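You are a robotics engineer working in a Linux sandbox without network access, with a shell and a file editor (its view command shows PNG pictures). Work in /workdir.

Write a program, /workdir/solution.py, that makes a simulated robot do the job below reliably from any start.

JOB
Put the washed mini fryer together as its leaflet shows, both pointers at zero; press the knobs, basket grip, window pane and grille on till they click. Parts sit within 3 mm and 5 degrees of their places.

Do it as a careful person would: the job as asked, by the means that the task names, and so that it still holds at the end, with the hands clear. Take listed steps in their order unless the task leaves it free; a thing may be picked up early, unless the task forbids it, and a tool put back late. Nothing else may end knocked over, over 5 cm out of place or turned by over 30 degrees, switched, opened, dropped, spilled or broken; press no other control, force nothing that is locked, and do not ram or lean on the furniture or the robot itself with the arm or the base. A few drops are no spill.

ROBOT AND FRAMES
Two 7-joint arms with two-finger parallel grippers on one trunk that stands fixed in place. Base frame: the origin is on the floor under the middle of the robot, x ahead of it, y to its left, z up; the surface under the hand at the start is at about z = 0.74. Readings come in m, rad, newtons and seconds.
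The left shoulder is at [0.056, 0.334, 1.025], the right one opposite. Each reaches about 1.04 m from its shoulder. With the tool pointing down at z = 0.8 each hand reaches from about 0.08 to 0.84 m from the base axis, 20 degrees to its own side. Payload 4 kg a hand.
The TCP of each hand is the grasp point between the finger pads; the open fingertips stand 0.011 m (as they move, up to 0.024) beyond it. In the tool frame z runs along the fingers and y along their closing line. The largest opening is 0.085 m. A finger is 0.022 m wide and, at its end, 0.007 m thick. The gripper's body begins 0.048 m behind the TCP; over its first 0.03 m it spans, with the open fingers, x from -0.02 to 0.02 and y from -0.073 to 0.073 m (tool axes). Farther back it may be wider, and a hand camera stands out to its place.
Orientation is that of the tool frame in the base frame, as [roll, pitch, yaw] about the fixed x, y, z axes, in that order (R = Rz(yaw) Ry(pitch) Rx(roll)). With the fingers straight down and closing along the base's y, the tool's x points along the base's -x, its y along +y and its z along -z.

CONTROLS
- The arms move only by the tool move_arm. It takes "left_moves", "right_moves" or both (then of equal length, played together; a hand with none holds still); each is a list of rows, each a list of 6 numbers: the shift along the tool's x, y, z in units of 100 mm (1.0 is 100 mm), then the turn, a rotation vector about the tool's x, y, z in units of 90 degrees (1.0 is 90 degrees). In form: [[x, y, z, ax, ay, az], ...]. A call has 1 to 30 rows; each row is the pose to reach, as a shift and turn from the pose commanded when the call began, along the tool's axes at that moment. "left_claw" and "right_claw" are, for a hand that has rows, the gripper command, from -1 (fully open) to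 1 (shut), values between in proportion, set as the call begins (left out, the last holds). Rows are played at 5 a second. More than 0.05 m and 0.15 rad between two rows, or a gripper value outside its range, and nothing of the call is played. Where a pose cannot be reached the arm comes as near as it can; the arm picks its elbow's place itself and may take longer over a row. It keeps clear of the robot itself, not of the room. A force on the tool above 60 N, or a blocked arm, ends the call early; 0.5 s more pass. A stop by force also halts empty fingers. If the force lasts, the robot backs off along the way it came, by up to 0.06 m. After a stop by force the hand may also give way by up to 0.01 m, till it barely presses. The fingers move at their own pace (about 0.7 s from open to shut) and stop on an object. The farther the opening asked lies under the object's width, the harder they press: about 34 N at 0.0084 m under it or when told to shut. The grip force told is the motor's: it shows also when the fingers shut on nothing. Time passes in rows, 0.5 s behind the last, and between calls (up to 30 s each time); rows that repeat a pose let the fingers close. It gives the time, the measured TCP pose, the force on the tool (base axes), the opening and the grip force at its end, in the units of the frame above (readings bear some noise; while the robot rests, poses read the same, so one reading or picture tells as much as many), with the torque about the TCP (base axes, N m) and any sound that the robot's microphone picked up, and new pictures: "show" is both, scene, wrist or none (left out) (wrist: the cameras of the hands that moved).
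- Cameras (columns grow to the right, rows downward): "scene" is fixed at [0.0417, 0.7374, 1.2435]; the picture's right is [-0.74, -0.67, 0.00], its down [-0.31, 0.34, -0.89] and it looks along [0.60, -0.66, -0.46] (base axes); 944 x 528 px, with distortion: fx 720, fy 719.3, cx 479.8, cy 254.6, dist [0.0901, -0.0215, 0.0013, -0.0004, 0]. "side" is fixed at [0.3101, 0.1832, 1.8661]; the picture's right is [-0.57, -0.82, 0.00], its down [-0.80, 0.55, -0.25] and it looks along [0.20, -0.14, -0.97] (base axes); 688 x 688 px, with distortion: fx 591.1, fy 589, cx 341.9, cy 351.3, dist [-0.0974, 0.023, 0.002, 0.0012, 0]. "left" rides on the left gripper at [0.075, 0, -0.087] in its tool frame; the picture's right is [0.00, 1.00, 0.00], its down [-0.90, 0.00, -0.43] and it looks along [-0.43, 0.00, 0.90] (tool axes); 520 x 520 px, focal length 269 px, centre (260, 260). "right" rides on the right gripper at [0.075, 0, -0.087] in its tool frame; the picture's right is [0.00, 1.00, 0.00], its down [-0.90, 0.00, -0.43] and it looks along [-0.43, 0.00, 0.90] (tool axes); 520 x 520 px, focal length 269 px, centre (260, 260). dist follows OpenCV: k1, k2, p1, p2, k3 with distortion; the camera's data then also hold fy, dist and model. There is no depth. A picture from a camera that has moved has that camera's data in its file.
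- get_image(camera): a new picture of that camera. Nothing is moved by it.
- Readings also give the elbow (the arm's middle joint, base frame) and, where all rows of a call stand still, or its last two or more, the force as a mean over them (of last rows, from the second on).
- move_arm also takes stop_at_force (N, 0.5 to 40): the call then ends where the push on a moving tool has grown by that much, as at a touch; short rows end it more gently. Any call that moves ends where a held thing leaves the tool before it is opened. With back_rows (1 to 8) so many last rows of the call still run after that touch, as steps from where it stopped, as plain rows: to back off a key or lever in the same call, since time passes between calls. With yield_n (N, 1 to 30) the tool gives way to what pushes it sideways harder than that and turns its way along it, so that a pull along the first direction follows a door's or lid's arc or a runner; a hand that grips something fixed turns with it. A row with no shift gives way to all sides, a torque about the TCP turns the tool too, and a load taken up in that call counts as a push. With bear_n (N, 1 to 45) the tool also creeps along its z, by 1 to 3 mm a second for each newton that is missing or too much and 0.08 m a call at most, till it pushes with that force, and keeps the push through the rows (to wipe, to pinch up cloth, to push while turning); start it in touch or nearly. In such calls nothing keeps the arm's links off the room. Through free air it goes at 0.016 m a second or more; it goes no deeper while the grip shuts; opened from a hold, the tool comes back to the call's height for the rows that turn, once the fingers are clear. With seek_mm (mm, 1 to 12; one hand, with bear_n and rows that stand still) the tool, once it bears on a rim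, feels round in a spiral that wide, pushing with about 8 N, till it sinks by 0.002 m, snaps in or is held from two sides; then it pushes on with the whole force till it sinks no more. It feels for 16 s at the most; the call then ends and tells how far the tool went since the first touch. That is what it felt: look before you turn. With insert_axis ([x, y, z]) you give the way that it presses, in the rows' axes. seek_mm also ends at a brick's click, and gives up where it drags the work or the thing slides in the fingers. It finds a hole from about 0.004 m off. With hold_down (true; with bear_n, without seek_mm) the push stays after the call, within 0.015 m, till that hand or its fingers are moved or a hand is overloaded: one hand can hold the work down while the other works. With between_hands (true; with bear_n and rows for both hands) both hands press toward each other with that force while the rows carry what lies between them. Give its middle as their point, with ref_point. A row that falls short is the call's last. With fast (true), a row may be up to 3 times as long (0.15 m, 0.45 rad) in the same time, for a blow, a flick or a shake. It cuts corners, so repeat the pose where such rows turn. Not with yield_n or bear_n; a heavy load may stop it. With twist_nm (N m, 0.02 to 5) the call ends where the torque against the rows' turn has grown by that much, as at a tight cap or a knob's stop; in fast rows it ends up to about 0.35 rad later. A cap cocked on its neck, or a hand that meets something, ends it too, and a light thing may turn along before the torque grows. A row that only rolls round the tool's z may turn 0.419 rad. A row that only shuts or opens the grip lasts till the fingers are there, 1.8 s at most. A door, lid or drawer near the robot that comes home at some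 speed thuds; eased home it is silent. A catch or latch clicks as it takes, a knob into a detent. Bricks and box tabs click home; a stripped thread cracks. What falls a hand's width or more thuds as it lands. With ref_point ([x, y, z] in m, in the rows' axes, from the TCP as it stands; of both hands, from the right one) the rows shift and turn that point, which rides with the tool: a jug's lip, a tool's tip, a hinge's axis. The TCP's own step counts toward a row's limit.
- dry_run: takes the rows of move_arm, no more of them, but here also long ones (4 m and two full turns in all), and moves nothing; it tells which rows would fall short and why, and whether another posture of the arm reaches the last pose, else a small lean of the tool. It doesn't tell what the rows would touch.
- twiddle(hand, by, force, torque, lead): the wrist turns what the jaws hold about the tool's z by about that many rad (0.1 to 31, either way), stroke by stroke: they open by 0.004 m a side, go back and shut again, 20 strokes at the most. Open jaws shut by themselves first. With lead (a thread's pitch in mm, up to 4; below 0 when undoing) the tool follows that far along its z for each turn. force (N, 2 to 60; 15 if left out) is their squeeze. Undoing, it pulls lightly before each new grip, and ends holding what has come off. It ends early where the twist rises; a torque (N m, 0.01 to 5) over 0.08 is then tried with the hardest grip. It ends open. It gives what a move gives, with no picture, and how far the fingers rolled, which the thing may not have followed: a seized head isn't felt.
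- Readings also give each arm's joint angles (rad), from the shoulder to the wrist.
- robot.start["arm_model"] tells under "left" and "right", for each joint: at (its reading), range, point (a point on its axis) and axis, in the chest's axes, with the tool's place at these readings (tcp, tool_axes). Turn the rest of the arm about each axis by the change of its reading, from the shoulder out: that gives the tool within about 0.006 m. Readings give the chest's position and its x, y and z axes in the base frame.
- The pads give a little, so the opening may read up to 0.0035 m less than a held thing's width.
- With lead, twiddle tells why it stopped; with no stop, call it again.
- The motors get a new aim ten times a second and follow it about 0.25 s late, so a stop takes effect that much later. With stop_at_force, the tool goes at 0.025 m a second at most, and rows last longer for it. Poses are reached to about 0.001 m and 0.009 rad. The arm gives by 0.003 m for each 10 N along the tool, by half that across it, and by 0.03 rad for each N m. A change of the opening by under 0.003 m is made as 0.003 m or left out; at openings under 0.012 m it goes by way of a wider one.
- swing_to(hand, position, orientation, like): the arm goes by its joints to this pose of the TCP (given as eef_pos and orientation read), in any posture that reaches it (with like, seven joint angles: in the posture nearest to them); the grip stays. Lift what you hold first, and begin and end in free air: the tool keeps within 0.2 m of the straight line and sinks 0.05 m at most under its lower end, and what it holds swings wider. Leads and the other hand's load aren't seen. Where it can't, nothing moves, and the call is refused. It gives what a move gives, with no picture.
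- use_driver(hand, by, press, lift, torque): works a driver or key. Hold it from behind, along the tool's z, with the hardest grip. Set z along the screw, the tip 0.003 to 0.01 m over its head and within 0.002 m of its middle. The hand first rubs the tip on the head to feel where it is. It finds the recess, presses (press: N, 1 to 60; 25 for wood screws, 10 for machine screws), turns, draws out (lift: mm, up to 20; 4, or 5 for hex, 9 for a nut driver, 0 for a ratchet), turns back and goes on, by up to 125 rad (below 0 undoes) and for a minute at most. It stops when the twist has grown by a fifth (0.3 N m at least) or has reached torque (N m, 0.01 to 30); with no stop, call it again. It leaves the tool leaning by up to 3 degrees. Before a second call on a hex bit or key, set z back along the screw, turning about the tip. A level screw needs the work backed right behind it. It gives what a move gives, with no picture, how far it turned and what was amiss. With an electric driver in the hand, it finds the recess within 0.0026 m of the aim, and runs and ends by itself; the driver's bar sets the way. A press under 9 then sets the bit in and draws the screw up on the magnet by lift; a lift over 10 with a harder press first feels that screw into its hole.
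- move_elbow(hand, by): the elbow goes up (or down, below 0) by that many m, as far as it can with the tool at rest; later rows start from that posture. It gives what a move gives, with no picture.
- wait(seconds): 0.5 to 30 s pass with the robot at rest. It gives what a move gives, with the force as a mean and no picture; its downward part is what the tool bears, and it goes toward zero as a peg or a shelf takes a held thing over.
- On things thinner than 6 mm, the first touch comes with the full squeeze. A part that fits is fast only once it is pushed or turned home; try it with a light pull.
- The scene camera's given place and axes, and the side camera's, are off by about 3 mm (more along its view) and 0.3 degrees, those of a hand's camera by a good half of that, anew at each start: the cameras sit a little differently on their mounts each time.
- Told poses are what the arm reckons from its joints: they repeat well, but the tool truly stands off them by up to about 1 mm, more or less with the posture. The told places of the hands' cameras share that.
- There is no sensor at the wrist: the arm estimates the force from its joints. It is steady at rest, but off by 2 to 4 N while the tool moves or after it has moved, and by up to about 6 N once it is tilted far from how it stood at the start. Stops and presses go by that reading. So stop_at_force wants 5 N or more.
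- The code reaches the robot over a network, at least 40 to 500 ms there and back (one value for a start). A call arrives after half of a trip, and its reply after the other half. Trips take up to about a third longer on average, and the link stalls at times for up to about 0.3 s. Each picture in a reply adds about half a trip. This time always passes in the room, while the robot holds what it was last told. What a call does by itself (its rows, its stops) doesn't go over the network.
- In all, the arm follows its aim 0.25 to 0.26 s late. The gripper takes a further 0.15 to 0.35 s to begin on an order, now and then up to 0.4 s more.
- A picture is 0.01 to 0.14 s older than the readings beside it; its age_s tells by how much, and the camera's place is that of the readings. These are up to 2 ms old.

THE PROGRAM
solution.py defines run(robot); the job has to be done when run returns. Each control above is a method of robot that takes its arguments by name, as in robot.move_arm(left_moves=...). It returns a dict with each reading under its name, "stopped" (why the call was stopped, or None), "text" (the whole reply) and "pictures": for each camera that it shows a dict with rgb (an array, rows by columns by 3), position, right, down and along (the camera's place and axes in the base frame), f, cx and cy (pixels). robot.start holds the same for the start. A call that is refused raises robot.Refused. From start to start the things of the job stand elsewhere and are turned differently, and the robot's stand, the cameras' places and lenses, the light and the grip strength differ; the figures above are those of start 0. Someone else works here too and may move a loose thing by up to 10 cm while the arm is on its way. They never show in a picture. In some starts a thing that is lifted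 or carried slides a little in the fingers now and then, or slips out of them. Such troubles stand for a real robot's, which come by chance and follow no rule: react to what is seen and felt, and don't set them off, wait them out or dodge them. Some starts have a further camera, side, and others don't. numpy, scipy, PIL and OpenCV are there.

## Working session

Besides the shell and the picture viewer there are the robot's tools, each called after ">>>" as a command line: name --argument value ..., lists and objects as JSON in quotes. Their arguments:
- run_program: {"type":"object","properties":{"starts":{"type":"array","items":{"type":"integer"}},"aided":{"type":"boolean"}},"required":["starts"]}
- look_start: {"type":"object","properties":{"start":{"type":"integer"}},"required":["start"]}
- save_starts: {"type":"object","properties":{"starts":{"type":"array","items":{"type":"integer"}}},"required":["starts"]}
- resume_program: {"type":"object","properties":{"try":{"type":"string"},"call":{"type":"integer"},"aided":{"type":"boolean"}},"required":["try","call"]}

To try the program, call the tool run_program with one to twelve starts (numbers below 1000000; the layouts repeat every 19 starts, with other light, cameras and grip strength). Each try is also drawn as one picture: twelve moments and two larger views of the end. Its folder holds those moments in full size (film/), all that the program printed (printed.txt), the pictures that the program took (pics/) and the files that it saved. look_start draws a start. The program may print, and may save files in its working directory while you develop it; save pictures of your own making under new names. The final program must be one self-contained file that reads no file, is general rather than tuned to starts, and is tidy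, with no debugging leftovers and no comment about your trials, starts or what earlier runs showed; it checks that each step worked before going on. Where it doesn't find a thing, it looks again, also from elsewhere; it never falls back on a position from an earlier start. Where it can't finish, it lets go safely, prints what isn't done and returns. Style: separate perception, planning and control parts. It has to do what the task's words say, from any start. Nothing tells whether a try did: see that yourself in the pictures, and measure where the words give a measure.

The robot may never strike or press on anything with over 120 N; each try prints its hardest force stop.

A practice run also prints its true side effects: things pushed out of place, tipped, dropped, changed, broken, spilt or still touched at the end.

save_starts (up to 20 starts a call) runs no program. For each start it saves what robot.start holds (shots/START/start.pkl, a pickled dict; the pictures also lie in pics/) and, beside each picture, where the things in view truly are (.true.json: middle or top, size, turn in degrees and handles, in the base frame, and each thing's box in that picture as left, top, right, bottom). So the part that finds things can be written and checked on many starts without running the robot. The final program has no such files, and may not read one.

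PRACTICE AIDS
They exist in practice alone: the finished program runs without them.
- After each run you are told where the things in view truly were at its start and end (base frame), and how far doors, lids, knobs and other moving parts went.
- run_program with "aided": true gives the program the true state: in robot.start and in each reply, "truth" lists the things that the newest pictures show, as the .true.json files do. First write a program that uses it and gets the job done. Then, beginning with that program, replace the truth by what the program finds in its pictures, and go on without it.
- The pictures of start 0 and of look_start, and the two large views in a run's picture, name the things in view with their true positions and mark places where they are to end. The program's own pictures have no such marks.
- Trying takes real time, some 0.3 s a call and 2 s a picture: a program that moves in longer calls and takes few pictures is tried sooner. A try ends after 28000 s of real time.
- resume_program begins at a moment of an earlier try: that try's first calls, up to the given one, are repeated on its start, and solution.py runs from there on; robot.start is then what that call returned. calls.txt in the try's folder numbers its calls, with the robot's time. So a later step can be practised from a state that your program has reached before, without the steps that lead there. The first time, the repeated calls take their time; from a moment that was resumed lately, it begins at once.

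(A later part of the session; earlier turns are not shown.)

```bash
cd /workdir; cat src/15_shapes* src/16_models* src/20_perception*
```

```text
# ======================================================================================
# Perception: what the parts look like
# ======================================================================================

DARK, ANY, LIGHT = -1, 0, 1


@dataclass(frozen=True)
class Block:
    """An upright block with rounded corners; one without height is a mark on a face."""
    x: float
    y: float
    length: float
    breadth: float
    radius: float
    bottom: float
    top: float
    tone: int = DARK        # how it stands out from what lies round it; None if it only blanks its part's edges
    flare: float = 0.0      # how much farther out its sides stand at the bottom
    wall: float = 0.0       # the width of its rim, if it is open at the top
    hole: int = None        # how the opening stands out from the rim, if it does
    crease: int = None      # how the top stands out from the sides, if it does
    taper: float = 0.0      # by what share its breadth grows from one end to the other
    bevel: float = 0.0      # how far its upper and lower edges are broken
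    weight = 1.0

    def ring(self, z, out=0.0):
        """The corners of its outline, anticlockwise."""
        radius = max(self.radius + out, 0.01)
        reach = np.array([self.length, self.breadth]) / 2 + out - radius
        arc = np.linspace(0, 90, 2 + min(int(self.radius / 1.5), 5))
        x, y = np.transpose([reach * signs + radius * np.array([np.cos(a), np.sin(a)])
                             for quarter, signs in enumerate(((1, 1), (-1, 1), (-1, -1), (1, -1)))
                             for a in np.radians(90 * quarter + arc)])
        return np.column_stack([self.x + x, self.y + y * (1 + self.taper * x / self.length), np.full(len(x), z)]) * MM

    def edges(self):
        """Start, end, the normals of the two faces that meet there and its tone as outline and as crease."""
        top, inner = self.ring(self.top, -self.bevel), self.ring(self.top, -self.wall)
        rings = [self.ring(self.bottom, self.flare - self.bevel)] if self.top > self.bottom else []
        rings += [self.ring(self.bottom + self.bevel, self.flare), self.ring(self.top - self.bevel), top] if self.bevel else [top]
        runs = np.roll(top, -1, axis=0) - top
        real = np.flatnonzero(np.linalg.norm(runs, axis=1) > 1e-7)
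        for this, following in zip(real, np.roll(real, -1)):
            end = (this + 1) % len(top)
            below = -UP if len(rings) > 1 else 0 * UP
            for lower, upper in zip(rings, rings[1:]):
                side, beside = (unit(np.cross(runs[index], upper[index] - lower[index])) for index in (this, following))
                yield lower[this], lower[end], side, below, self.tone, None
                yield lower[end], upper[end], side, beside, self.tone, None
                below = side
            yield top[this], top[end], UP, below, self.tone, self.crease
            if self.hole is not None:
                yield inner[this], inner[end], UP, 0 * UP, self.hole, None

    def span(self, starts, eye, inset):
        """The shares of their way between which lines from `starts` to `eye` run inside it."""
        around = np.array([(np.cos(a), np.sin(a), 0) for a in np.radians(range(0, 360, 45))])
        normals = np.vstack([around, UP, -UP])
        reach = np.array([self.length, self.breadth, 0]) / 2 - self.radius
        limits = np.append(abs(around) @ reach + self.radius + self.flare / 2 - inset,
                           (self.top - self.bottom + inset, 0)) * MM
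        slopes = (eye - starts) @ normals.T
        shares = (limits - starts @ normals.T) / np.where(abs(slopes) < 1e-9, 1e-9, slopes)
        return (np.where(slopes <= -1e-9, shares, 0).max(axis=1), np.where(slopes > -1e-9, shares, 1).min(axis=1))

    def hides(self, points, eye):
        """Which of the points, given in its part's frame, it hides from the eye."""
        origin = np.array([self.x, self.y, self.bottom]) * MM
        starts, eye = points - origin, eye - origin
        enter, leave = self.span(starts, eye, 0.0)
        hidden = (leave - enter) * np.linalg.norm(eye - starts, axis=1) > 1.5 * MM
        if self.wall:
            first, last = self.span(starts, eye, self.wall)
            hidden &= (first > enter + 0.002) | (last < leave - 0.002)
        return hidden


@dataclass(frozen=True)
class Stroke:
    """A line that is seen from the side `normal`, with a face of the given tone on its left."""
    corners: tuple
    normal: tuple
    tone: int
    weight = 1.0

    def edges(self):
        corners = np.array(self.corners) * MM
        for start, end in zip(corners, corners[1:]):
            yield start, end, np.array(self.normal), 0 * UP, self.tone, None


@dataclass(frozen=True)
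class Tube:
    """A bent tube of bare metal."""
    corners: tuple
    thickness: float
    weight = 0.35           # its edges come and go with the light

    def edges(self):
        corners = np.array(self.corners) * MM
        for start, end in zip(corners, corners[1:]):
            along = unit(end - start)
            faces = [turn(along * angle) @ unit(np.cross(along, (1, 2, 3))) for angle in range(0, 361, 60)]
            for first, second in zip(faces, faces[1:]):
                out = unit(first + second) * self.thickness / 2 * MM
                yield start + out, end + out, first, second, ANY, None


class Shape:
    """A thing's blocks and points along their edges, of which the share `sure` shows in any light."""

    def __init__(self, *pieces, spacing, sure=0.8, matt=False):
        self.sure = sure
        self.matt = matt        # its blocks don't stand out from each other
        self.solids = {index: piece for index, piece in enumerate(pieces)
                       if isinstance(piece, Block) and piece.top > piece.bottom}
        rows = []
        for owner, piece in enumerate(pieces):
            for start, end, first, second, tone, crease in piece.edges():
                length = np.linalg.norm(end - start) / MM
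                count = 0 if tone is None else int(np.ceil(length / spacing - 0.02))
                rows += [(start + (step + 0.5) / count * (end - start), (end - start) / length / MM, first, second, tone,
                          crease is not None, crease or ANY, piece.weight * length / count / spacing, owner)
                         for step in range(count)]
        (self.points, self.tangents, self.first, self.second, self.tones, self.creased, self.crease_tones,
         self.weights, self.owners) = map(np.array, zip(*rows))
        self.radius = np.percentile(np.linalg.norm(self.points[:, :2], axis=1), 80)

    def facing(self, eye):
        """The edge points that show to an eye: their numbers, tangents (inside on the left) and tones."""
        sight = eye - self.points
        first, second = (np.einsum('ij,ij->i', normals, sight) > 0 for normals in (self.first, self.second))
        shown = np.flatnonzero((first != second) | first & self.creased)
        tones = np.where(first & second, self.crease_tones, self.tones)
        return shown, self.tangents[shown] * np.where(first[shown], 1, -1)[:, None], tones[shown]

    def hides(self, points, eye, owners=None):
        hidden = np.zeros(len(points), bool)
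        for index, block in self.solids.items():
            if block.tone is not None or owners is not None:
                hidden |= block.hides(points, eye) & (owners != index)
            if self.matt and owners is not None:
                hidden |= block.hides(points, 2 * points - eye) & (owners != index) & np.isin(owners, list(self.solids))
        return hidden

FINGER_PADS = Shape(*(
    Stroke([(x, side * y, z) for x, y, z in corners[::side]], np.multiply(normal, (1, side, 1)), tone)
    for side in (1, -1) for corners, normal, tone in (
        (((11, 43.8, 5.4), (11, 43.8, -26.05), (11, 48.9, -26.05), (11, 48.9, -4.6)), (1, 0, 0), LIGHT),
        (((11, 48.9, 7.4), (11, 43, 7.4)), (1, 0, 0), DARK),
        (((6, 42.5, 11.4), (-7, 42.5, 11.4)), (0, -1, 0), DARK),
        (((-11, 42.5, 7.4), (-11, 42.5, -24)), (0, -1, 0), DARK))), spacing=1.5)


def mark(x, y, length, breadth, radius, z, tone):
    return Block(x, y, length, breadth, radius, z, z, tone)


def mark_below(*measures):
    block = mark(*measures)
    ring = block.ring(block.top)[::-1] / MM
    return Stroke((*ring, ring[0]), (0, 0, -1), block.tone)


ELEMENT = ((54, 10.8, 89.3), (27, 10.8, 89.3), (27, 10.8, 3.2), (1.2, 50.1, 3.2), (-105.2, 50.1, 3.2), (-105.2, 18.1, 3.2),
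           (-18, 18.1, 3.2))
SHAPES = {
    'leaflet': Shape(
        Stroke(((61, 210, 265), (-96.6, 210, 4.2), (-96.6, -210, 4.2), (61, -210, 265)), (-0.86, 0, 0.52), LIGHT), spacing=6),
    'housing': Shape(
        Block(-0.9, 0, 178.9, 149, 21.6, 10, 119.2, LIGHT, wall=2.8, hole=DARK), Block(-0.9, 0, 179.1, 151.4, 22, 0, 10),
        Block(122, 0, 43.8, 88.8, 6, 0, 72.8, wall=2), Block(94, 0, 12, 88, 0, 0, 73, None),
        Block(-107.7, 0, 34, 39.9, 0, 100, 118.2), *(Block(-0.9, side * 81.8, 78.5, 14, 3, 81.7, 95.7) for side in (-1, 1)),
        spacing=4, sure=0.65),
    'cover': Shape(
        Block(0, 0, 185.8, 156.1, 25.3, 4, 20, ANY, flare=-0.8, crease=LIGHT), mark(-48, 0, 37.5, 87.4, 4, 21.3, DARK),
        Block(0, 0, 13, 82.2, 2.5, 46.1, 51), Block(51.9, 0, 45.4, 89.5, 0, 21.7, 36.2, wall=3),
        *(Block(51.9 + side * 23, 0, 8, 26, 0, 21, 39, None) for side in (-1, 1)), spacing=3, sure=0.73),
    'pan': Shape(
        Block(0, 0, 187.2, 157.3, 25.9, 89.7, 91.7, wall=9.9, hole=DARK), Block(0, 0, 168.6, 138.8, 16, 0, 89.7, flare=2.9, wall=2),
        spacing=4, sure=0.66),
    'heater': Shape(
        Block(81.1, 0, 51.9, 111.8, 9.2, 89.1, 127.1, bevel=1.9), Block(79.2, 0, 35.4, 79.2, 3.3, 0, 89.1),
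        mark(81.1, 0, 46.5, 106.7, 0, 127.1, LIGHT), mark(97.2, 0, 6.4, 6.4, 3.2, 127.1, DARK),
        *(mark(x, 0, 10.2, 108.4, 0, 8, LIGHT) for x in (-88.5, -23.2)),
        *(Tube([(x, side * y, z) for x, y, z in ELEMENT], 4) for side in (-1, 1)), spacing=3, sure=0.6, matt=True),
    'basket': Shape(
        mark(24.6, 0, 125.5, 111.5, 14.9, 56, LIGHT), mark(24.6, 0, 122.3, 108.3, 13.3, 56, DARK),
        Block(-77.7, 0, 22.8, 27.1, 0, 71, 81.6, ANY, crease=ANY), Block(-77.6, 0, 12.4, 11.6, 0, 81.6, 92.1, ANY, crease=ANY),
        *(mark(-53, side * 9.9, 26, 1.75, 0, 78.1, LIGHT) for side in (-1, 1)), spacing=3, sure=0.76),
    'pane': Shape(Block(0, 0, 49.75, 99.8, 11.4, 4.9, 11, wall=8.9, hole=LIGHT), Block(0, 0, 37, 87, 4, 0, 5, None, wall=1.5),
                  mark_below(0, 0, 31.7, 81.4, 1, 10.5, LIGHT), spacing=2),
    'grille': Shape(
        Block(0, 0, 49.5, 94.6, 2, 0, 10.2, ANY, crease=LIGHT),
        mark_below(0, 0, 51.4, 95.2, 3, 0, LIGHT), mark_below(0, 0, 48, 92.1, 1, 0, DARK),
        *(mark(7.74 * row, side * (16.7 - 6.7 * (row % 2) + 13.4 * slot), 3.6, 9.9, 1.4, 11.3, DARK)
          for row in range(-2, 3) for side in (-1, 1) for slot in range(2 + row % 2)), spacing=2.5, sure=0.75),
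    'grip': Shape(
        Block(39.8, 0, 23.9, 22.3, 6.8, 0.7, 19, bevel=2), Block(-6.45, 0, 90, 19.8, 9.3, 2.5, 18.25, taper=-0.3, bevel=2.5),
        mark(13.6, 0, 15.7, 9.8, 0, 18.8, LIGHT), spacing=2, matt=True),
    'dark pad': Shape(Block(0, 0, 37.6, 81.65, 1, 1.4, 6.3), spacing=2),
    'pale pad': Shape(Block(0, 0, 37.9, 81.75, 1, 1.2, 6.5, ANY, crease=LIGHT), spacing=2),
    'knob': Shape(
        Block(-0.15, 0, 28, 28, 14, 0.3, 1.8), Block(-0.15, 0, 24, 24, 12, 1.8, 15.9, flare=0.5),
        mark(-6.8, 0, 13.9, 2.8, 0, 17.3, LIGHT), mark_below(0, 0, 6.2, 6.2, 3.1, 0, DARK),
        Stroke([(-13.3, y, z) for y, z in ((1.8, 2.5), (-1.8, 2.5), (-1.8, 17.5), (1.8, 17.5), (1.8, 2.5))], (-1, 0, 0), LIGHT),
        spacing=1.2, sure=0.8, matt=True),
}
SHADES = {'pale pad': (0.75, np.inf), 'dark pad': (0, 0.7)}
# The dark pad shows no edges against the dark ends of the cover's well.
WELL_ENDS = Shape(*(Block(51.9, side * 29, 47, 37, 0, 21, 45) for side in (-1, 1)), spacing=50)

# ======================================================================================
# Perception: pictures
# ======================================================================================

TOLD_MOUNT = frame(CAMERA_PLACE, CAMERA_AXES)


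class Picture:
    """A hand camera's picture with its true place, its edges and what the hand hides in it."""

    def __init__(self, raw, mount, gap):
        axes = Rotation.from_matrix(np.column_stack([raw['right'], raw['down'], raw['along']])).as_matrix()
        self.tool = frame(raw['position'], axes) @ inverse(TOLD_MOUNT)
        self.camera = self.tool @ mount
        self.focal, self.centre = raw['f'], np.array([raw['cx'], raw['cy']]) - 0.5
        self.rgb = np.asarray(raw['rgb'], np.float32)
        red, green, blue = cv2.split(self.rgb)
        self.layers = cv2.merge([(red + green + blue) / 3, 0.7 * (red - 1.12 * blue)])     # lightness, woodiness
        self.masked, self.maps = np.zeros(red.shape, np.uint8), {}
        if gap is not None:
            self.mask(self.tool, finger_hulls(gap))

    @property
    def eye(self):
        return self.camera[:3, 3]

    def pixels(self, points):
        local = carry(inverse(self.camera), points)
        return local[..., :2] / np.maximum(local[..., 2:], 0.005) * self.focal + self.centre

    def mask(self, pose, hulls):
        for hull in hulls:
            outline = cv2.convexHull(np.round(self.pixels(carry(pose, hull))).astype(np.int32))
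            cv2.fillConvexPoly(self.masked, outline, 1)
            cv2.polylines(self.masked, [outline], True, 1, 4)
        self.maps.clear()

    def shows(self, pixels):
        inside = np.all((pixels > 4) & (pixels < np.array(self.masked.shape[::-1]) - 5), axis=-1)
        column, row = np.where(inside[..., None], pixels, 0).astype(int).T
        return inside & (self.masked[row, column] == 0).T

    def outward(self, points, tangents):
        """The pixels of edge points and the directions there that lead out of the thing."""
        pixels = self.pixels(points)
        along = self.pixels(points + 0.001 * tangents) - pixels
        return pixels, along[:, ::-1] * (-1, 1) / np.maximum(np.linalg.norm(along, axis=1, keepdims=True), 1e-9)

    def nearest_edges(self, pixels, normals, tones, reach):
        """For each pixel, how far along its normal a fitting edge lies, and how clear that is (0 to 1)."""
        steps = np.arange(-reach - 3, reach + 3.1, 0.5)
        profile = 0
        for aside in (-1.2, 0, 1.2):
            spots = (pixels + aside * normals[:, ::-1] * (-1, 1))[:, None] + steps[:, None] * normals[:, None]
            profile += cv2.remap(self.layers, spots.astype(np.float32), None, cv2.INTER_LINEAR, None, cv2.BORDER_REPLICATE) / 3
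        slopes = 2 * ndimage.gaussian_filter1d(profile, 1.3, axis=1, order=1, mode='nearest')
        strength = edge_strength(slopes[..., 0], slopes[..., 1], tones[:, None])
        before, here, after = strength[:, :-2], strength[:, 1:-1], strength[:, 2:]
        offsets = steps[1:-1] + 0.25 * (before - after) / np.minimum(before - 2 * here + after, -1e-6)
        contrast = here / (profile[:, 1:-1, 0] + 30)
        clear = (here > before) & (here >= after) & (abs(offsets) < reach + 0.5)
        clear = clear * contrast ** 2 / (contrast ** 2 + FAINT ** 2)
        best = np.argmax(clear * contrast ** 0.3 / (1 + (offsets / reach) ** 2), axis=1)
        chosen = np.arange(len(pixels)), best
        return np.where(clear[chosen] > 0, offsets[chosen], 0), clear[chosen]


FAINT = 0.035


def edge_strength(lighter, woodier, tones):
    """How much a change of lightness and colour, going outward, looks like the edge of a thing of that tone."""
    return np.hypot(np.where(tones == ANY, lighter, np.maximum(-tones * lighter, 0)), np.maximum(woodier, 0))


def finger_hulls(gap):
    """Point sets that enclose the palm and the links of the fingers, in the tool's frame."""
    tip, half = finger_reach(gap) / MM, gap / 2 / MM
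    links = ((20, ((0, -50), (25, -50), (45, -58), (45, -75), (0, -75))),
             (11, ((half, tip - 1), (half + 7, tip - 1), (half + 7, tip - 38), (half, tip - 38))),
             (7, ((half + 7, tip - 10), (half + 13, tip - 15), (half + 14, tip - 40), (half + 5, tip - 45))),
             (19, ((half + 3, tip - 42), (half + 10, tip - 38), (half + 16, tip - 43), (24, -70), (5, -70))),
             (10, ((half + 5, tip - 38), (half + 28, tip - 47), (68 + half / 5, -60), (60, -80))))
    return [np.array([(x, side * y, z) for x in (-depth, depth) for y, z in outline]) * MM
            for depth, outline in links for side in (-1, 1)]


# ======================================================================================
# Perception: fitting
# ======================================================================================

@dataclass
class Sighting:
    pose: np.ndarray
    support: float          # the share of the edges in view that were found
    seen: float             # the share of the edges that face the camera and are in view


def edges_in_view(shape, pose, picture, others):
    """The shape's edge points that nothing hides: places, tangents, tones and weights."""
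    eye = carry(inverse(pose), picture.eye)
    shown, tangents, tones = shape.facing(eye)
    clear = ~shape.hides(shape.points[shown], eye, shape.owners[shown])
    whole = shape.weights[shown][clear].sum()
    points = carry(pose, shape.points[shown])
    clear &= picture.shows(picture.pixels(points))
    for other, place in others:
        into = inverse(place)
        clear[clear] = ~other.hides(carry(into, points[clear]), carry(into, picture.eye))
    return shape.points[shown][clear], tangents[clear], tones[clear], shape.weights[shown][clear], whole


def refine(shape, pictures, pose, prior, spread, others=(), reaches=(5, 4, 3, 2, 2, 1.5, 1.5), pivot=None):
    """Fit a shape's edges to the pictures, starting from `pose`.

    `spread` tells how far it is likely to be from `prior`: in mm along and degrees about the axes
    of `pivot`, a frame that is the part's own unless it is given.
    """
    pivot = prior if pivot is None else pivot
    stiffness = 1 / (np.array(spread, float) * np.repeat((MM, np.pi / 180), 3)) ** 2
    for turn_number, reach in enumerate(reaches):
        if turn_number in (0, 3):
            views = [(picture, *edges_in_view(shape, pose, picture, others)) for picture in pictures]
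            views = [view for view in views if len(view[1]) > 3]
            if not views:
                return Sighting(pose, 0.0, 0.0)
        moved = inverse(pivot) @ pose @ inverse(prior) @ pivot
        drift = np.concatenate([moved[:3, 3], Rotation.from_matrix(moved[:3, :3]).as_rotvec()])
        matrix, pull, found = np.diag(stiffness), -stiffness * drift, 0.0
        for picture, points, tangents, tones, weights, _ in views:
            placed = carry(pose, points)
            pixels, normals = picture.outward(placed, tangents @ pose[:3, :3].T)
            offsets, clear = picture.nearest_edges(pixels, normals, tones, reach)
            local = carry(inverse(picture.camera), placed)
            slope = np.column_stack([normals, -np.sum(normals * local[:, :2], axis=1) / local[:, 2]])
            slope = (slope * picture.focal / local[:, 2:]) @ picture.camera[:3, :3].T @ pivot[:3, :3]
            rows = np.hstack([slope, np.cross(carry(inverse(pivot), placed) - drift[:3], slope)])
            trust = weights * clear / (1 + (offsets / (0.4 * reach)) ** 2)
            matrix += rows.T @ (rows * trust[:, None])
            pull += rows.T @ (offsets * trust)
            found += np.sum(weights * clear / (1 + offsets ** 4))
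        step = np.linalg.solve(matrix, pull)
        moved = frame(drift[:3] + step[:3], turn(np.degrees(step[3:])) @ turn(np.degrees(drift[3:])))
        pose = pivot @ moved @ inverse(pivot) @ prior
    in_view = [view[4].sum() for view in views]
    return Sighting(pose, found / sum(in_view), max(part / view[5] for part, view in zip(in_view, views)))


# ======================================================================================
# Perception: searching
# ======================================================================================

DIRECTIONS = 16
UNSEEN = 12             # what an edge that is out of sight counts for, in percent of a clear one


def edge_maps(picture, slack):
    """For each tone and outward direction, how well an edge fits within `slack` pixels of each pixel."""
    if not picture.maps:
        smooth = cv2.GaussianBlur(picture.layers, None, 0.8)
        across, down = (cv2.Sobel(smooth, -1, dx, 1 - dx, scale=1 / 8) / (smooth[..., :1] + 30) for dx in (1, 0))
        picture.maps[0] = np.zeros((3, DIRECTIONS, *picture.masked.shape), np.uint8)
        for direction in range(DIRECTIONS):
            cos, sin = (float(function(2 * np.pi * direction / DIRECTIONS)) for function in (np.cos, np.sin))
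            outward, sideways = cos * across + sin * down, cos * down - sin * across
            askew = 1.3 * np.hypot(sideways[..., 0], sideways[..., 1])
            for tone in (DARK, ANY, LIGHT):
                contrast = np.maximum(edge_strength(outward[..., 0], outward[..., 1], np.array(tone)) - askew, 0) ** 2
                picture.maps[0][tone, direction] = cv2.GaussianBlur(100 * contrast / (contrast + FAINT ** 2), None, 0.7)
    if slack not in picture.maps:
        disc = cv2.getStructuringElement(cv2.MORPH_ELLIPSE, (2 * slack + 1,) * 2)
        maps = np.empty(picture.maps[0].shape, np.int8)
        for layer in np.ndindex(3, DIRECTIONS):
            maps[layer] = cv2.dilate(picture.maps[0][layer], disc)
        maps -= (0.7 * maps[ANY].mean(axis=0, dtype=np.float32) + UNSEEN).astype(np.int8)
        maps[..., picture.masked > 0] = maps[..., [0, -1], :] = maps[..., [0, -1]] = 0
        picture.maps = {0: picture.maps[0], slack: maps}
    return picture.maps[slack]


def rate(shape, pictures, pose, shifts, slack, count=48):
    """How well the shape's edges fit at `pose`, moved by each of the `shifts`."""
    total = np.zeros(len(shifts))
    for picture in pictures:
        maps = edge_maps(picture, slack)
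        shown, tangents, tones = shape.facing(carry(inverse(pose), picture.eye))
        if len(shown):
            marks = np.cumsum(shape.weights[shown])
            chosen = np.searchsorted(marks, (np.arange(count) + 0.5) / count * marks[-1])
            points = carry(pose, shape.points[shown[chosen]])
            normals = picture.outward(points, tangents[chosen] @ pose[:3, :3].T)[1]
            directions = np.round(np.arctan2(normals[:, 1], normals[:, 0]) / 2 / np.pi * DIRECTIONS).astype(np.int32)
            local = (carry(inverse(picture.camera), points).T[:, :, None].astype(np.float32)
                     + np.ascontiguousarray((shifts @ picture.camera[:3, :3]).T[:, None], np.float32))
            scale = np.float32(picture.focal) / np.maximum(local[2], 0.005)
            columns, rows = (np.clip(local[axis] * scale + np.float32(picture.centre[axis] + 0.5), 0, size - 1).astype(np.int32)
                             for axis, size in enumerate(picture.masked.shape[::-1]))
            layer = (tones[chosen].astype(np.int32) % 3 * DIRECTIONS + directions % DIRECTIONS) * maps.shape[2]
            total += maps.take((rows + layer[:, None]) * maps.shape[3] + columns).sum(axis=0) / count / 100
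    return total


def grid(*ranges):
    """All the shifts within (reach, step) in mm along each axis."""
    return np.array(list(product(*(np.arange(-reach, reach + step / 2, step) for reach, step in ranges)))) * MM


def calibrate_mount(raw):
    """The camera's true pose on the tool, from where it sees the wide open fingers; None if it doesn't."""
    picture = Picture(raw, TOLD_MOUNT, None)
    shifts = grid((5, 0.5), (5, 0.5), (9, 1)) @ picture.camera[:3, :3].T
    guess = frame(shifts[rate(FINGER_PADS, [picture], picture.tool, shifts, 1, 64).argmax()]) @ picture.tool
    sighting = refine(FINGER_PADS, [picture], guess, picture.tool, (2, 2, 4, 0.1, 0.1, 0.1), pivot=picture.camera,
                      reaches=(2, 2, 1.5, 1.5))
    return inverse(sighting.pose) @ picture.camera if sighting.support > 0.65 else None
```

```bash
cd /workdir; cat dev/data.py dev/vis.py dev/s3.py dev/sub.py; awk '/^===== grease/{f=1} f' runs/022_start69/log.txt | cut -c1-230 | head -70
```

```text
import pickle,glob,cv2,numpy as np,os
def load(run,rgb=True):
    d=run if '/' in run else f'/workdir/runs/{run}'
    S=pickle.load(open(d+'/shots.pkl','rb'))
    F=[f for f in sorted(glob.glob(d+'/pics/*.png'),key=lambda f:int(os.path.basename(f).split('_')[0])) if not os.path.basename(f).startswith('000')]
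    if 'rgb' not in S[0]:
        F=F[len(F)-len(S):] if len(F)>len(S) else F
        for s,f in zip(S,F):
            assert s['hand'] in os.path.basename(f),(f,s['hand']); s['file']=f; s['run']=os.path.basename(d)
    return S
def rgb(s):
    return s['rgb'] if 'rgb' in s else cv2.imread(s['file'])[:,:,::-1].copy()
import sys; sys.path.insert(0,'/workdir/dev')
from data import *; from mont import mont
import time
def build(files=('00_geometry','10_parts','15_shapes','16_models','20_perception','22_finding')):
    src=''.join(open(f'/workdir/src/{f}.py').read() for f in files if os.path.exists(f'/workdir/src/{f}.py'))
    open('/workdir/dev/_v%d.py'%os.getpid(),'w').write(src); fn='/workdir/dev/_v%d.py'%os.getpid()
    import linecache; linecache.getlines(fn); c=linecache.cache[fn]; linecache.cache[fn]=(c[0],None,c[2],c[3]); os.remove(fn)
    exec(compile(src,fn,'exec'),globals())
build()
def overlay(pic,items,zoom=2,box=None,gamma=0.7,mask=False,size=None):
    """items: (shape,pose,others). green found, red not"""
    P=[]
    for shape,pose,others in items:
        pts,tan,tones,w,_=edges_in_view(shape,pose,pic,others)
        if len(pts)==0: continue
        px,n=pic.outward(carry(pose,pts),tan@pose[:3,:3].T); o,c=pic.nearest_edges(px,n,tones,1.5); P.append((px,n,o,c))
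    if box is None:
        a=np.vstack([p[0] for p in P]) if P else np.array([[0,0],[520,520]]); lo=np.maximum(a.min(0)-14,0).astype(int); hi=np.minimum(a.max(0)+14,520).astype(int); box=(*lo,*hi)
    x0,y0,x1,y1=box
    if size: zoom=min(size/(x1-x0),size/(y1-y0))
    im=(255*(pic.rgb/255)**gamma).astype(np.uint8)
    if mask: im[pic.masked>0,2]=160
    im=cv2.resize(im[y0:y1,x0:x1],None,fx=zoom,fy=zoom,interpolation=cv2.INTER_CUBIC)
    for px,n,o,c in P:
        for p,oo,cc in zip(px,o,c):
            q=((p-(x0,y0)+0.5)*zoom-0.5)*16
            cv2.circle(im,(int(q[0]),int(q[1])),16,(0,255,0) if cc/(1+oo**4)>0.5 else (255,0,0),-1,cv2.LINE_AA,4)
    return im

def fit_params(make,P,free,groups,iters=4,psig=1.0,reach=2.0,verbose=True,first=(4,3,2,2,1.5,1.5)):
    """groups: dicts pics, pose, prior, spread, others, [pivot]. P dict of params"""
    P=dict(P); P0=dict(P)
    for it in range(iters):
        sh=make(P); D=[]
        for k in free:
            for e in (0.01,-0.01,0.001,-0.001):
                s2=make({**P,k:P[k]+e})
                if len(s2.points)==len(sh.points) and abs(s2.points-sh.points).max()<abs(e)*MM*6: break
            else: print('no deriv',k); s2=sh
            D.append((s2.points-sh.points)/e)
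        D=np.array(D); n=len(free); H=np.eye(n)/psig**2*len(groups)**.5; g=np.array([P0[k]-P[k] for k in free])/psig**2*len(groups)**.5; sup=[]
        index={tuple(p):i for i,p in enumerate(np.hstack([sh.points,abs(sh.tangents)]))}
        for G in groups:
            piv=G.get('pivot',G['prior'])
            s=refine(sh,G['pics'],G['pose'],G['prior'],G['spread'],G.get('others',()),first if it==0 else (2,1.5,1.5),piv); G['pose']=pose=s.pose; G['support']=s.support; G['seen']=s.seen; sup.append(s.support)
            st=1/(np.array(G['spread'],float)*np.repeat((MM,np.pi/180),3))**2
            moved=inverse(piv)@pose@inverse(G['prior'])@piv; drift=np.concatenate([moved[:3,3],Rotation.from_matrix(moved[:3,:3]).as_rotvec()]); G['drift']=drift*np.repeat((1e3,180/np.pi),3)
            A=np.zeros((6+n,6+n)); b=np.zeros(6+n); A[:6,:6]=np.diag(st); b[:6]=-st*drift
            for pic in G['pics']:
                pts,tan,tones,w,_=edges_in_view(sh,pose,pic,G.get('others',()))
                if len(pts)<4: continue
                ids=[index[tuple(p)] for p in np.hstack([pts,abs(tan)])]
                placed=carry(pose,pts); px,nr=pic.outward(placed,tan@pose[:3,:3].T); o,c=pic.nearest_edges(px,nr,tones,reach)
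                local=carry(inverse(pic.camera),placed); sl=np.column_stack([nr,-np.sum(nr*local[:,:2],1)/local[:,2]]); sw=(sl*pic.focal/local[:,2:])@pic.camera[:3,:3].T
                sp=sw@piv[:3,:3]; rows=np.hstack([sp,np.cross(carry(inverse(piv),placed)-drift[:3],sp),np.einsum('ij,kij->ik',sw@pose[:3,:3],D[:,ids])])
                t=w*c/(1+(o/(0.5*reach))**2); A+=rows.T@(rows*t[:,None]); b+=rows.T@(o*t)
            K=A[6:,:6]@np.linalg.inv(A[:6,:6]); H+=A[6:,6:]-K@A[:6,6:]; g+=b[6:]-K@b[:6]
        d=np.linalg.solve(H,g)*1.3
        for k,x in zip(free,d): P[k]+=x
        if verbose and it in (0,iters-1): print(it,'support %.3f min %.2f'%(np.mean(sup),np.min(sup)),'maxstep %.2f'%abs(d).max())
    print({k:round(float(P[k]),2) for k in P})
    dr=np.array([G['drift'] for G in groups]); print('drift mean',dr.mean(0).round(2),'sd',dr.std(0).round(2))
    return P

TRUE={'housing':'mini fryer housing','pan':'enamel oil pan','heater':'heating unit','knob':'pointer knob','basket':'small mesh basket','grip':'basket grip','cover':'mini fryer cover','pane':'window pane','pale pad':'grease filter pad','dark pad':'charcoal filter pad','grille':'vent grille','leaflet':'mini fryer leaflet'}
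KINDOF={v:k for k,v in TRUE.items()}
def true_pose(t):
    z=t['centre'][2]-t['size'][2]/2
    if abs(z-TABLE)<0.0016: z=TABLE
    P=level(*t['centre'][:2],z,t['yaw']+90)
    return P@frame((-0.0095,0,0)) if t['name']=='mini fryer housing' else P
_M={}
def mounts(run):
    fn=f'/workdir/dev/mounts/{run}.pkl'; os.makedirs('/workdir/dev/mounts',exist_ok=True)
    if os.path.exists(f'/workdir/runs/{run}/mounts.pkl'): fn=f'/workdir/runs/{run}/mounts.pkl'
    if run not in _M:
        if os.path.exists(fn): _M[run]=pickle.load(open(fn,'rb'))
        else:
            S=load(run); _M[run]={h:np.mean([m for m in [calibrate_mount(dict(s,rgb=rgb(s))) for s in [s for s in S if s['hand']==h and s['gap']>0.0843][:3]] if m is not None],0) for h in HANDS}
            for m in _M[run].values(): m[:3,:3]=Rotation.from_matrix(m[:3,:3]).as_matrix()
            pickle.dump(_M[run],open(fn,'wb'))
    return _M[run]
def picture(s):
    p=Picture(dict(s,rgb=rgb(s)),mounts(s['run'])[s['hand']],s['gap']); p.s=s; return p
def truths(s,kind): return [true_pose(t) for t in s['truth'] if t['name']==TRUE[kind] and t['tilt']<8]
RUNS=[os.path.basename(d) for d in sorted(glob.glob('/workdir/runs/01[24]*'))]
NAME={p.kind_name:p.name for p in fryer_parts()}
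def crop(pic,pose,size,zoomto=440,gamma=0.6):
    px=pic.pixels(carry(pose,size)); lo=np.maximum(px.min(0)-8,0).astype(int); hi=np.minimum(px.max(0)+8,520).astype(int)
    return overlay(pic,[],box=(*lo,*hi),gamma=gamma,size=zoomto)
from vis import *
def things_of(s):
    T=fryer_parts()+[Part('leaflet','leaflet')]
    for t in T: t.pose,t.fitted=s['poses'][t.name]
    return T
def P3(M): return 'None' if M is None else '(%.4f %.4f %.4f y%.1f t%.1f)'%(*M[:3,3],yaw_of(M),tilt_of(M))
if __name__=='__main__':
  for run,ns,name,guess in (('016_start42',(173,175),'window pane',None),('019_start20',(48,50),'grille',level(.38,.079,.74)),('016_start47',(48,50),'oil pan',None)):
    S=[s for s in load(run) if s['n'] in ns]; pics=[picture(s) for s in S]; T=things_of(S[0]); p=[t for t in T if t.name==name][0]
    if guess is not None: p.pose=guess
    t=time.time(); area=around(p.middle,0.025)
    for rests in ([p.kind.resting()], rests_of(p.kind,15)):
        r=search(p,pics,T,area,rests,[0.0],0.3); print(name,len(rests),'%.1fs'%(time.time()-t),[(round(x.support,2),P3(x.pose)) for x in r[:3]])
    mont([overlay(q,[(SHAPES[p.kind_name],r[0].pose,occluders(p,T))],size=500) for q in pics],f'/workdir/v/{p.kind_name}.png',2)
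  mont([cv2.imread(f'/workdir/v/{k}.png')[:,:,::-1] for k in('pane','grille','pan')],'/workdir/v/m.png',1,0.9)
def sub(f,*pairs):
    f='/workdir/src/'+f; s=open(f).read()
    for a,b in pairs:
        assert s.count(a)>=1,(f,a); s=s.replace(a,b)
    open(f,'w').write(s)
def cut(f,a,b,new):
    f='/workdir/src/'+f; s=open(f).read(); i=s.index(a); j=s.index(b,i) if b else len(s)
    open(f,'w').write(s[:i]+new+s[j:])
===== grease filter pad cpu 95 wall 870
207 440 travel<park<travel  r [0.4289, -0.3489, 1.0399] n11 F[-0.4, 1.4, -0.8] g84.6/0 E-0.32/0.01  
208 443 travel<look_at<inspect  l [0.7205, 0.252, 0.8565] n14 F[-1.0, -0.4, 0.9] g85.0/0 E0.28/0.01  
209 PIC l look_at<inspect<locate
    follow measure grease filter pad 0.95 seen 1.00 [-0.3  0.8  2.6] a0.0
    follow measure grease filter pad 0.96 seen 1.00 [-0.1  0.  -0.1] a1.0
  MEASURE grease filter pad (0.7774 0.2535 0.7529 y161.6 t0.0) 
  SEATED False [-131.2 -306.1 -126. ] a18.4
  TAKE ('left',) spin -108 lean [ 3. -1.] w 38 (0.7774 0.2535 0.7529 y161.6 t0.0) -> (0.5400 0.2600 0.7400 y180.0 t0.0)
210 448 travel<take<bring  l [0.7747, 0.2552, 0.8125] n12 F[-1.8, 0.4, -0.6] g52.3/0 E0.27/0.02  
211 PIC l take<bring<fit
    follow take grease filter pad 0.90 seen 1.00 [0.4 0.1 0.1] a0.0
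212 450 shift<take<bring  l [0.7761, 0.2545, 0.7917] n3 F[-0.4, 1.1, -0.9] g52.3/0 E0.27/0.02  
213 451 lower<take<bring {'stop_at_force': 7} l [0.7762, 0.254, 0.7764] n5 F[-0.4, 1.2, 1.1] g52.3/0 E0.27/0.02  
214 453 grip<take<bring  l [0.7767, 0.254, 0.7769] n1 F[-0.6, -0.2, -0.7] g38.2/36 E0.27/0.02  
215 454 rise<convey<set_down  l [0.7765, 0.2544, 0.8017] n3 F[0.6, -0.9, 0.4] g38.2/36 E0.27/0.02  
216 457 convey<set_down<bring  l [0.539, 0.2598, 0.7941] n11 F[1.7, 0.5, -2.3] g38.2/36 E0.23/0.06  
217 460 lower<set_down<bring {'stop_at_force': 7} l [0.5387, 0.2599, 0.7642] n10 F[0.7, -1.9, 0.7] g38.2/36 E0.23/0.05 STOP  10 (left hand): touch; the commanded pose now lies on the row's line, as far along as the tool got 
218 461 grip<release<set_down  l [0.5387, 0.2599, 0.7642] n1 F[0.8, -1.9, 0.6] g44.5/0 E0.23/0.05  
219 462 rise<release<set_down  l [0.539, 0.26, 0.8196] n4 F[0.4, 1.1, -1.4] g44.5/0 E0.24/0.06  
220 466 travel<look_at<inspect  l [0.4822, 0.2603, 0.848] n14 F[0.9, -1.3, -1.7] g84.6/0 E0.31/0.02  
221 PIC l look_at<inspect<locate
    follow measure grease filter pad 0.96 seen 1.00 [-0.6 -0.3 -0.4] a0.1
    follow measure grease filter pad 0.96 seen 1.00 [0. 0. 0.] a0.5
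  MEASURE grease filter pad (0.5394 0.2597 0.7396 y179.9 t0.0) 
  SEATED False [ 106.7 -312.5 -138.5] a0.2
  TAKE ('left',) spin -90 lean [ 3. -5.] w 38 (0.5394 0.2597 0.7400 y179.9 t0.0) -> (0.6461 -0.0526 0.8789 y-180.0 t0.1)
222 470 travel<take<bring  l [0.5358, 0.2618, 0.7996] n15 F[0.7, 0.7, -0.1] g51.9/0 E0.26/0.05  
223 PIC l take<bring<fit
    follow take grease filter pad 0.94 seen 1.00 [0.2 0.4 0. ] a0.0
224 472 shift<take<bring  l [0.5376, 0.263, 0.7804] n3 F[0.8, -1.3, 1.6] g51.9/0 E0.27/0.04  
225 474 lower<take<bring {'stop_at_force': 7} l [0.5395, 0.2631, 0.7667] n5 F[-1.0, 0.7, 0.3] g51.9/0 E0.27/0.04  
226 475 grip<take<bring  l [0.5385, 0.2627, 0.7666] n1 F[-1.7, 1.3, 0.6] g38.2/36 E0.26/0.04  
227 477 rise<convey<insert  l [0.5388, 0.2632, 0.7913] n3 F[0.0, 0.0, -1.5] g38.2/36 E0.26/0.05  
228 478 convey<insert<bring  l [0.583, 0.2002, 0.8016] n17 F[-1.5, -0.9, -1.3] g0.0/28 E0.22/0.05 STOP  3 (left hand): the held thing left the tool 
229 480 convey<insert<bring   
  SETBACK the grease filter pad is not in the fingers
230 481 rise<recover<persist  l [0.5831, 0.2007, 0.8422] n3 F[0.2, 0.7, -2.0] g0.0/27 E0.23/0.05  
231 485 travel<park<travel  l [0.4304, 0.3489, 1.041] n18 F[1.8, -1.4, -1.6] g85.0/0 E0.33/0.01  
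232 488 travel<look_at<inspect_alone  r [0.5429, -0.0508, 1.1014] n11 F[-0.8, -0.4, -0.6] g84.6/0 E-0.20/0.01  
233 PIC r look_at<inspect_alone<locate_fryer
    follow inspect_alone cover 0.89 seen 0.82 [-0.1 -0.8  0.4] a0.0
234 492 travel<park<travel  r [0.4301, -0.3492, 1.0404] n11 F[0.3, 1.2, -0.1] g84.6/0 E-0.33/0.01  
235 494 travel<look_at<look_twice  l [0.5442, 0.197, 1.0614] n7 F[-0.4, -0.7, -0.2] g85.0/0 E0.28/0.01  
236 PIC l look_at<look_twice<guesses_nearby
237 496 travel<look_at<look_twice  l [0.5562, 0.1709, 1.0799] n8 F[-0.8, 0.3, -0.2] g85.0/0 E0.25/0.02  
238 PIC l look_at<look_twice<guesses_nearby
  SEARCH grease filter pad r1 h2 cpu102 0.96(0.5547 0.2415 0.7398 y0.4 t0.0)
239 502 travel<look_at<look_twice  l [0.497, 0.2421, 0.8468] n12 F[0.9, 0.2, -0.3] g85.0/0 E0.28/0.01  
240 PIC l look_at<look_twice<find
241 504 travel<look_at<look_twice  l [0.5139, 0.2017, 0.8566] n9 F[0.1, 0.9, 0.5] g85.0/0 E0.22/0.04  
242 PIC l look_at<look_twice<find
  SEARCH grease filter pad r1 h2 cpu104 0.96(0.5541 0.2420 0.7399 y0.3 t0.0)
  SEARCH grease filter pad r104 h2 cpu110 0.96(0.5541 0.2420 0.7400 y-179.7 t0.5) 0.96(0.5541 0.2420 0.7400 y0.3 t0.5) 0.96(0.5541 0.2420 0.7400 y0.3 t0.5)
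  NOTE found grease filter pad (0.5541 0.2420 0.7399 y0.3 t0.0)
  SEATED False [ -91.7  295.6 -139.3] a0.2
  TAKE ('left',) spin -90 lean [ 3. -5.] w 38 (0.5541 0.2420 0.7400 y0.3 t0.0) -> (0.6460 -0.0534 0.8796 y0.1 t0.1)
243 515 travel<take<bring  l [0.5521, 0.2442, 0.8002] n9 F[0.8, -0.5, -1.4] g52.3/0 E0.23/0.07  
244 PIC l take<bring<fit
    follow take grease filter pad 0.94 seen 1.00 [ 0.5  0.5 -0.1] a0.0
245 517 shift<take<bring  l [0.5519, 0.2448, 0.7801] n3 F[0.7, -0.4, -0.5] g52.3/0 E0.23/0.07  
246 518 lower<take<bring {'stop_at_force': 7} l [0.5534, 0.2445, 0.7658] n5 F[0.5, 0.1, 1.8] g52.3/0 E0.23/0.06  
247 520 grip<take<bring  l [0.5534, 0.2445, 0.7658] n1 F[0.5, 0.1, 1.8] g38.2/36 E0.23/0.06  
248 521 rise<convey<insert  l [0.553, 0.245, 0.7911] n3 F[-0.8, -1.7, -1.4] g38.2/36 E0.23/0.07  
249 526 convey<insert<bring  l [0.6443, -0.0509, 0.9343] n17 F[-1.4, -0.4, -0.8] g36.3/36 E0.11/0.04  
250 PIC l check_hold<insert<bring
  GAUGE 0.72 d[ 0.9  0.  -1.4] a0.7 
    follow check_host cover 0.68 seen 0.53 [ 0.8  1.7 -1. ] a0.1
251 528 insert<bring<fit  l [0.6459, -0.0489, 0.9256] n3 F[-0.6, -0.9, -1.0] g35.9/36 E0.11/0.04  
252 530 lower<insert<bring {'stop_at_force': 7} l [0.6392, -0.0503, 0.9275] n7 F[-12.1, 0.8, 8.7] g5.1/34 E0.11/0.04 STOP  3 (left hand): touch; the commanded pose now lies on the row's line, as far along as the tool got 
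```

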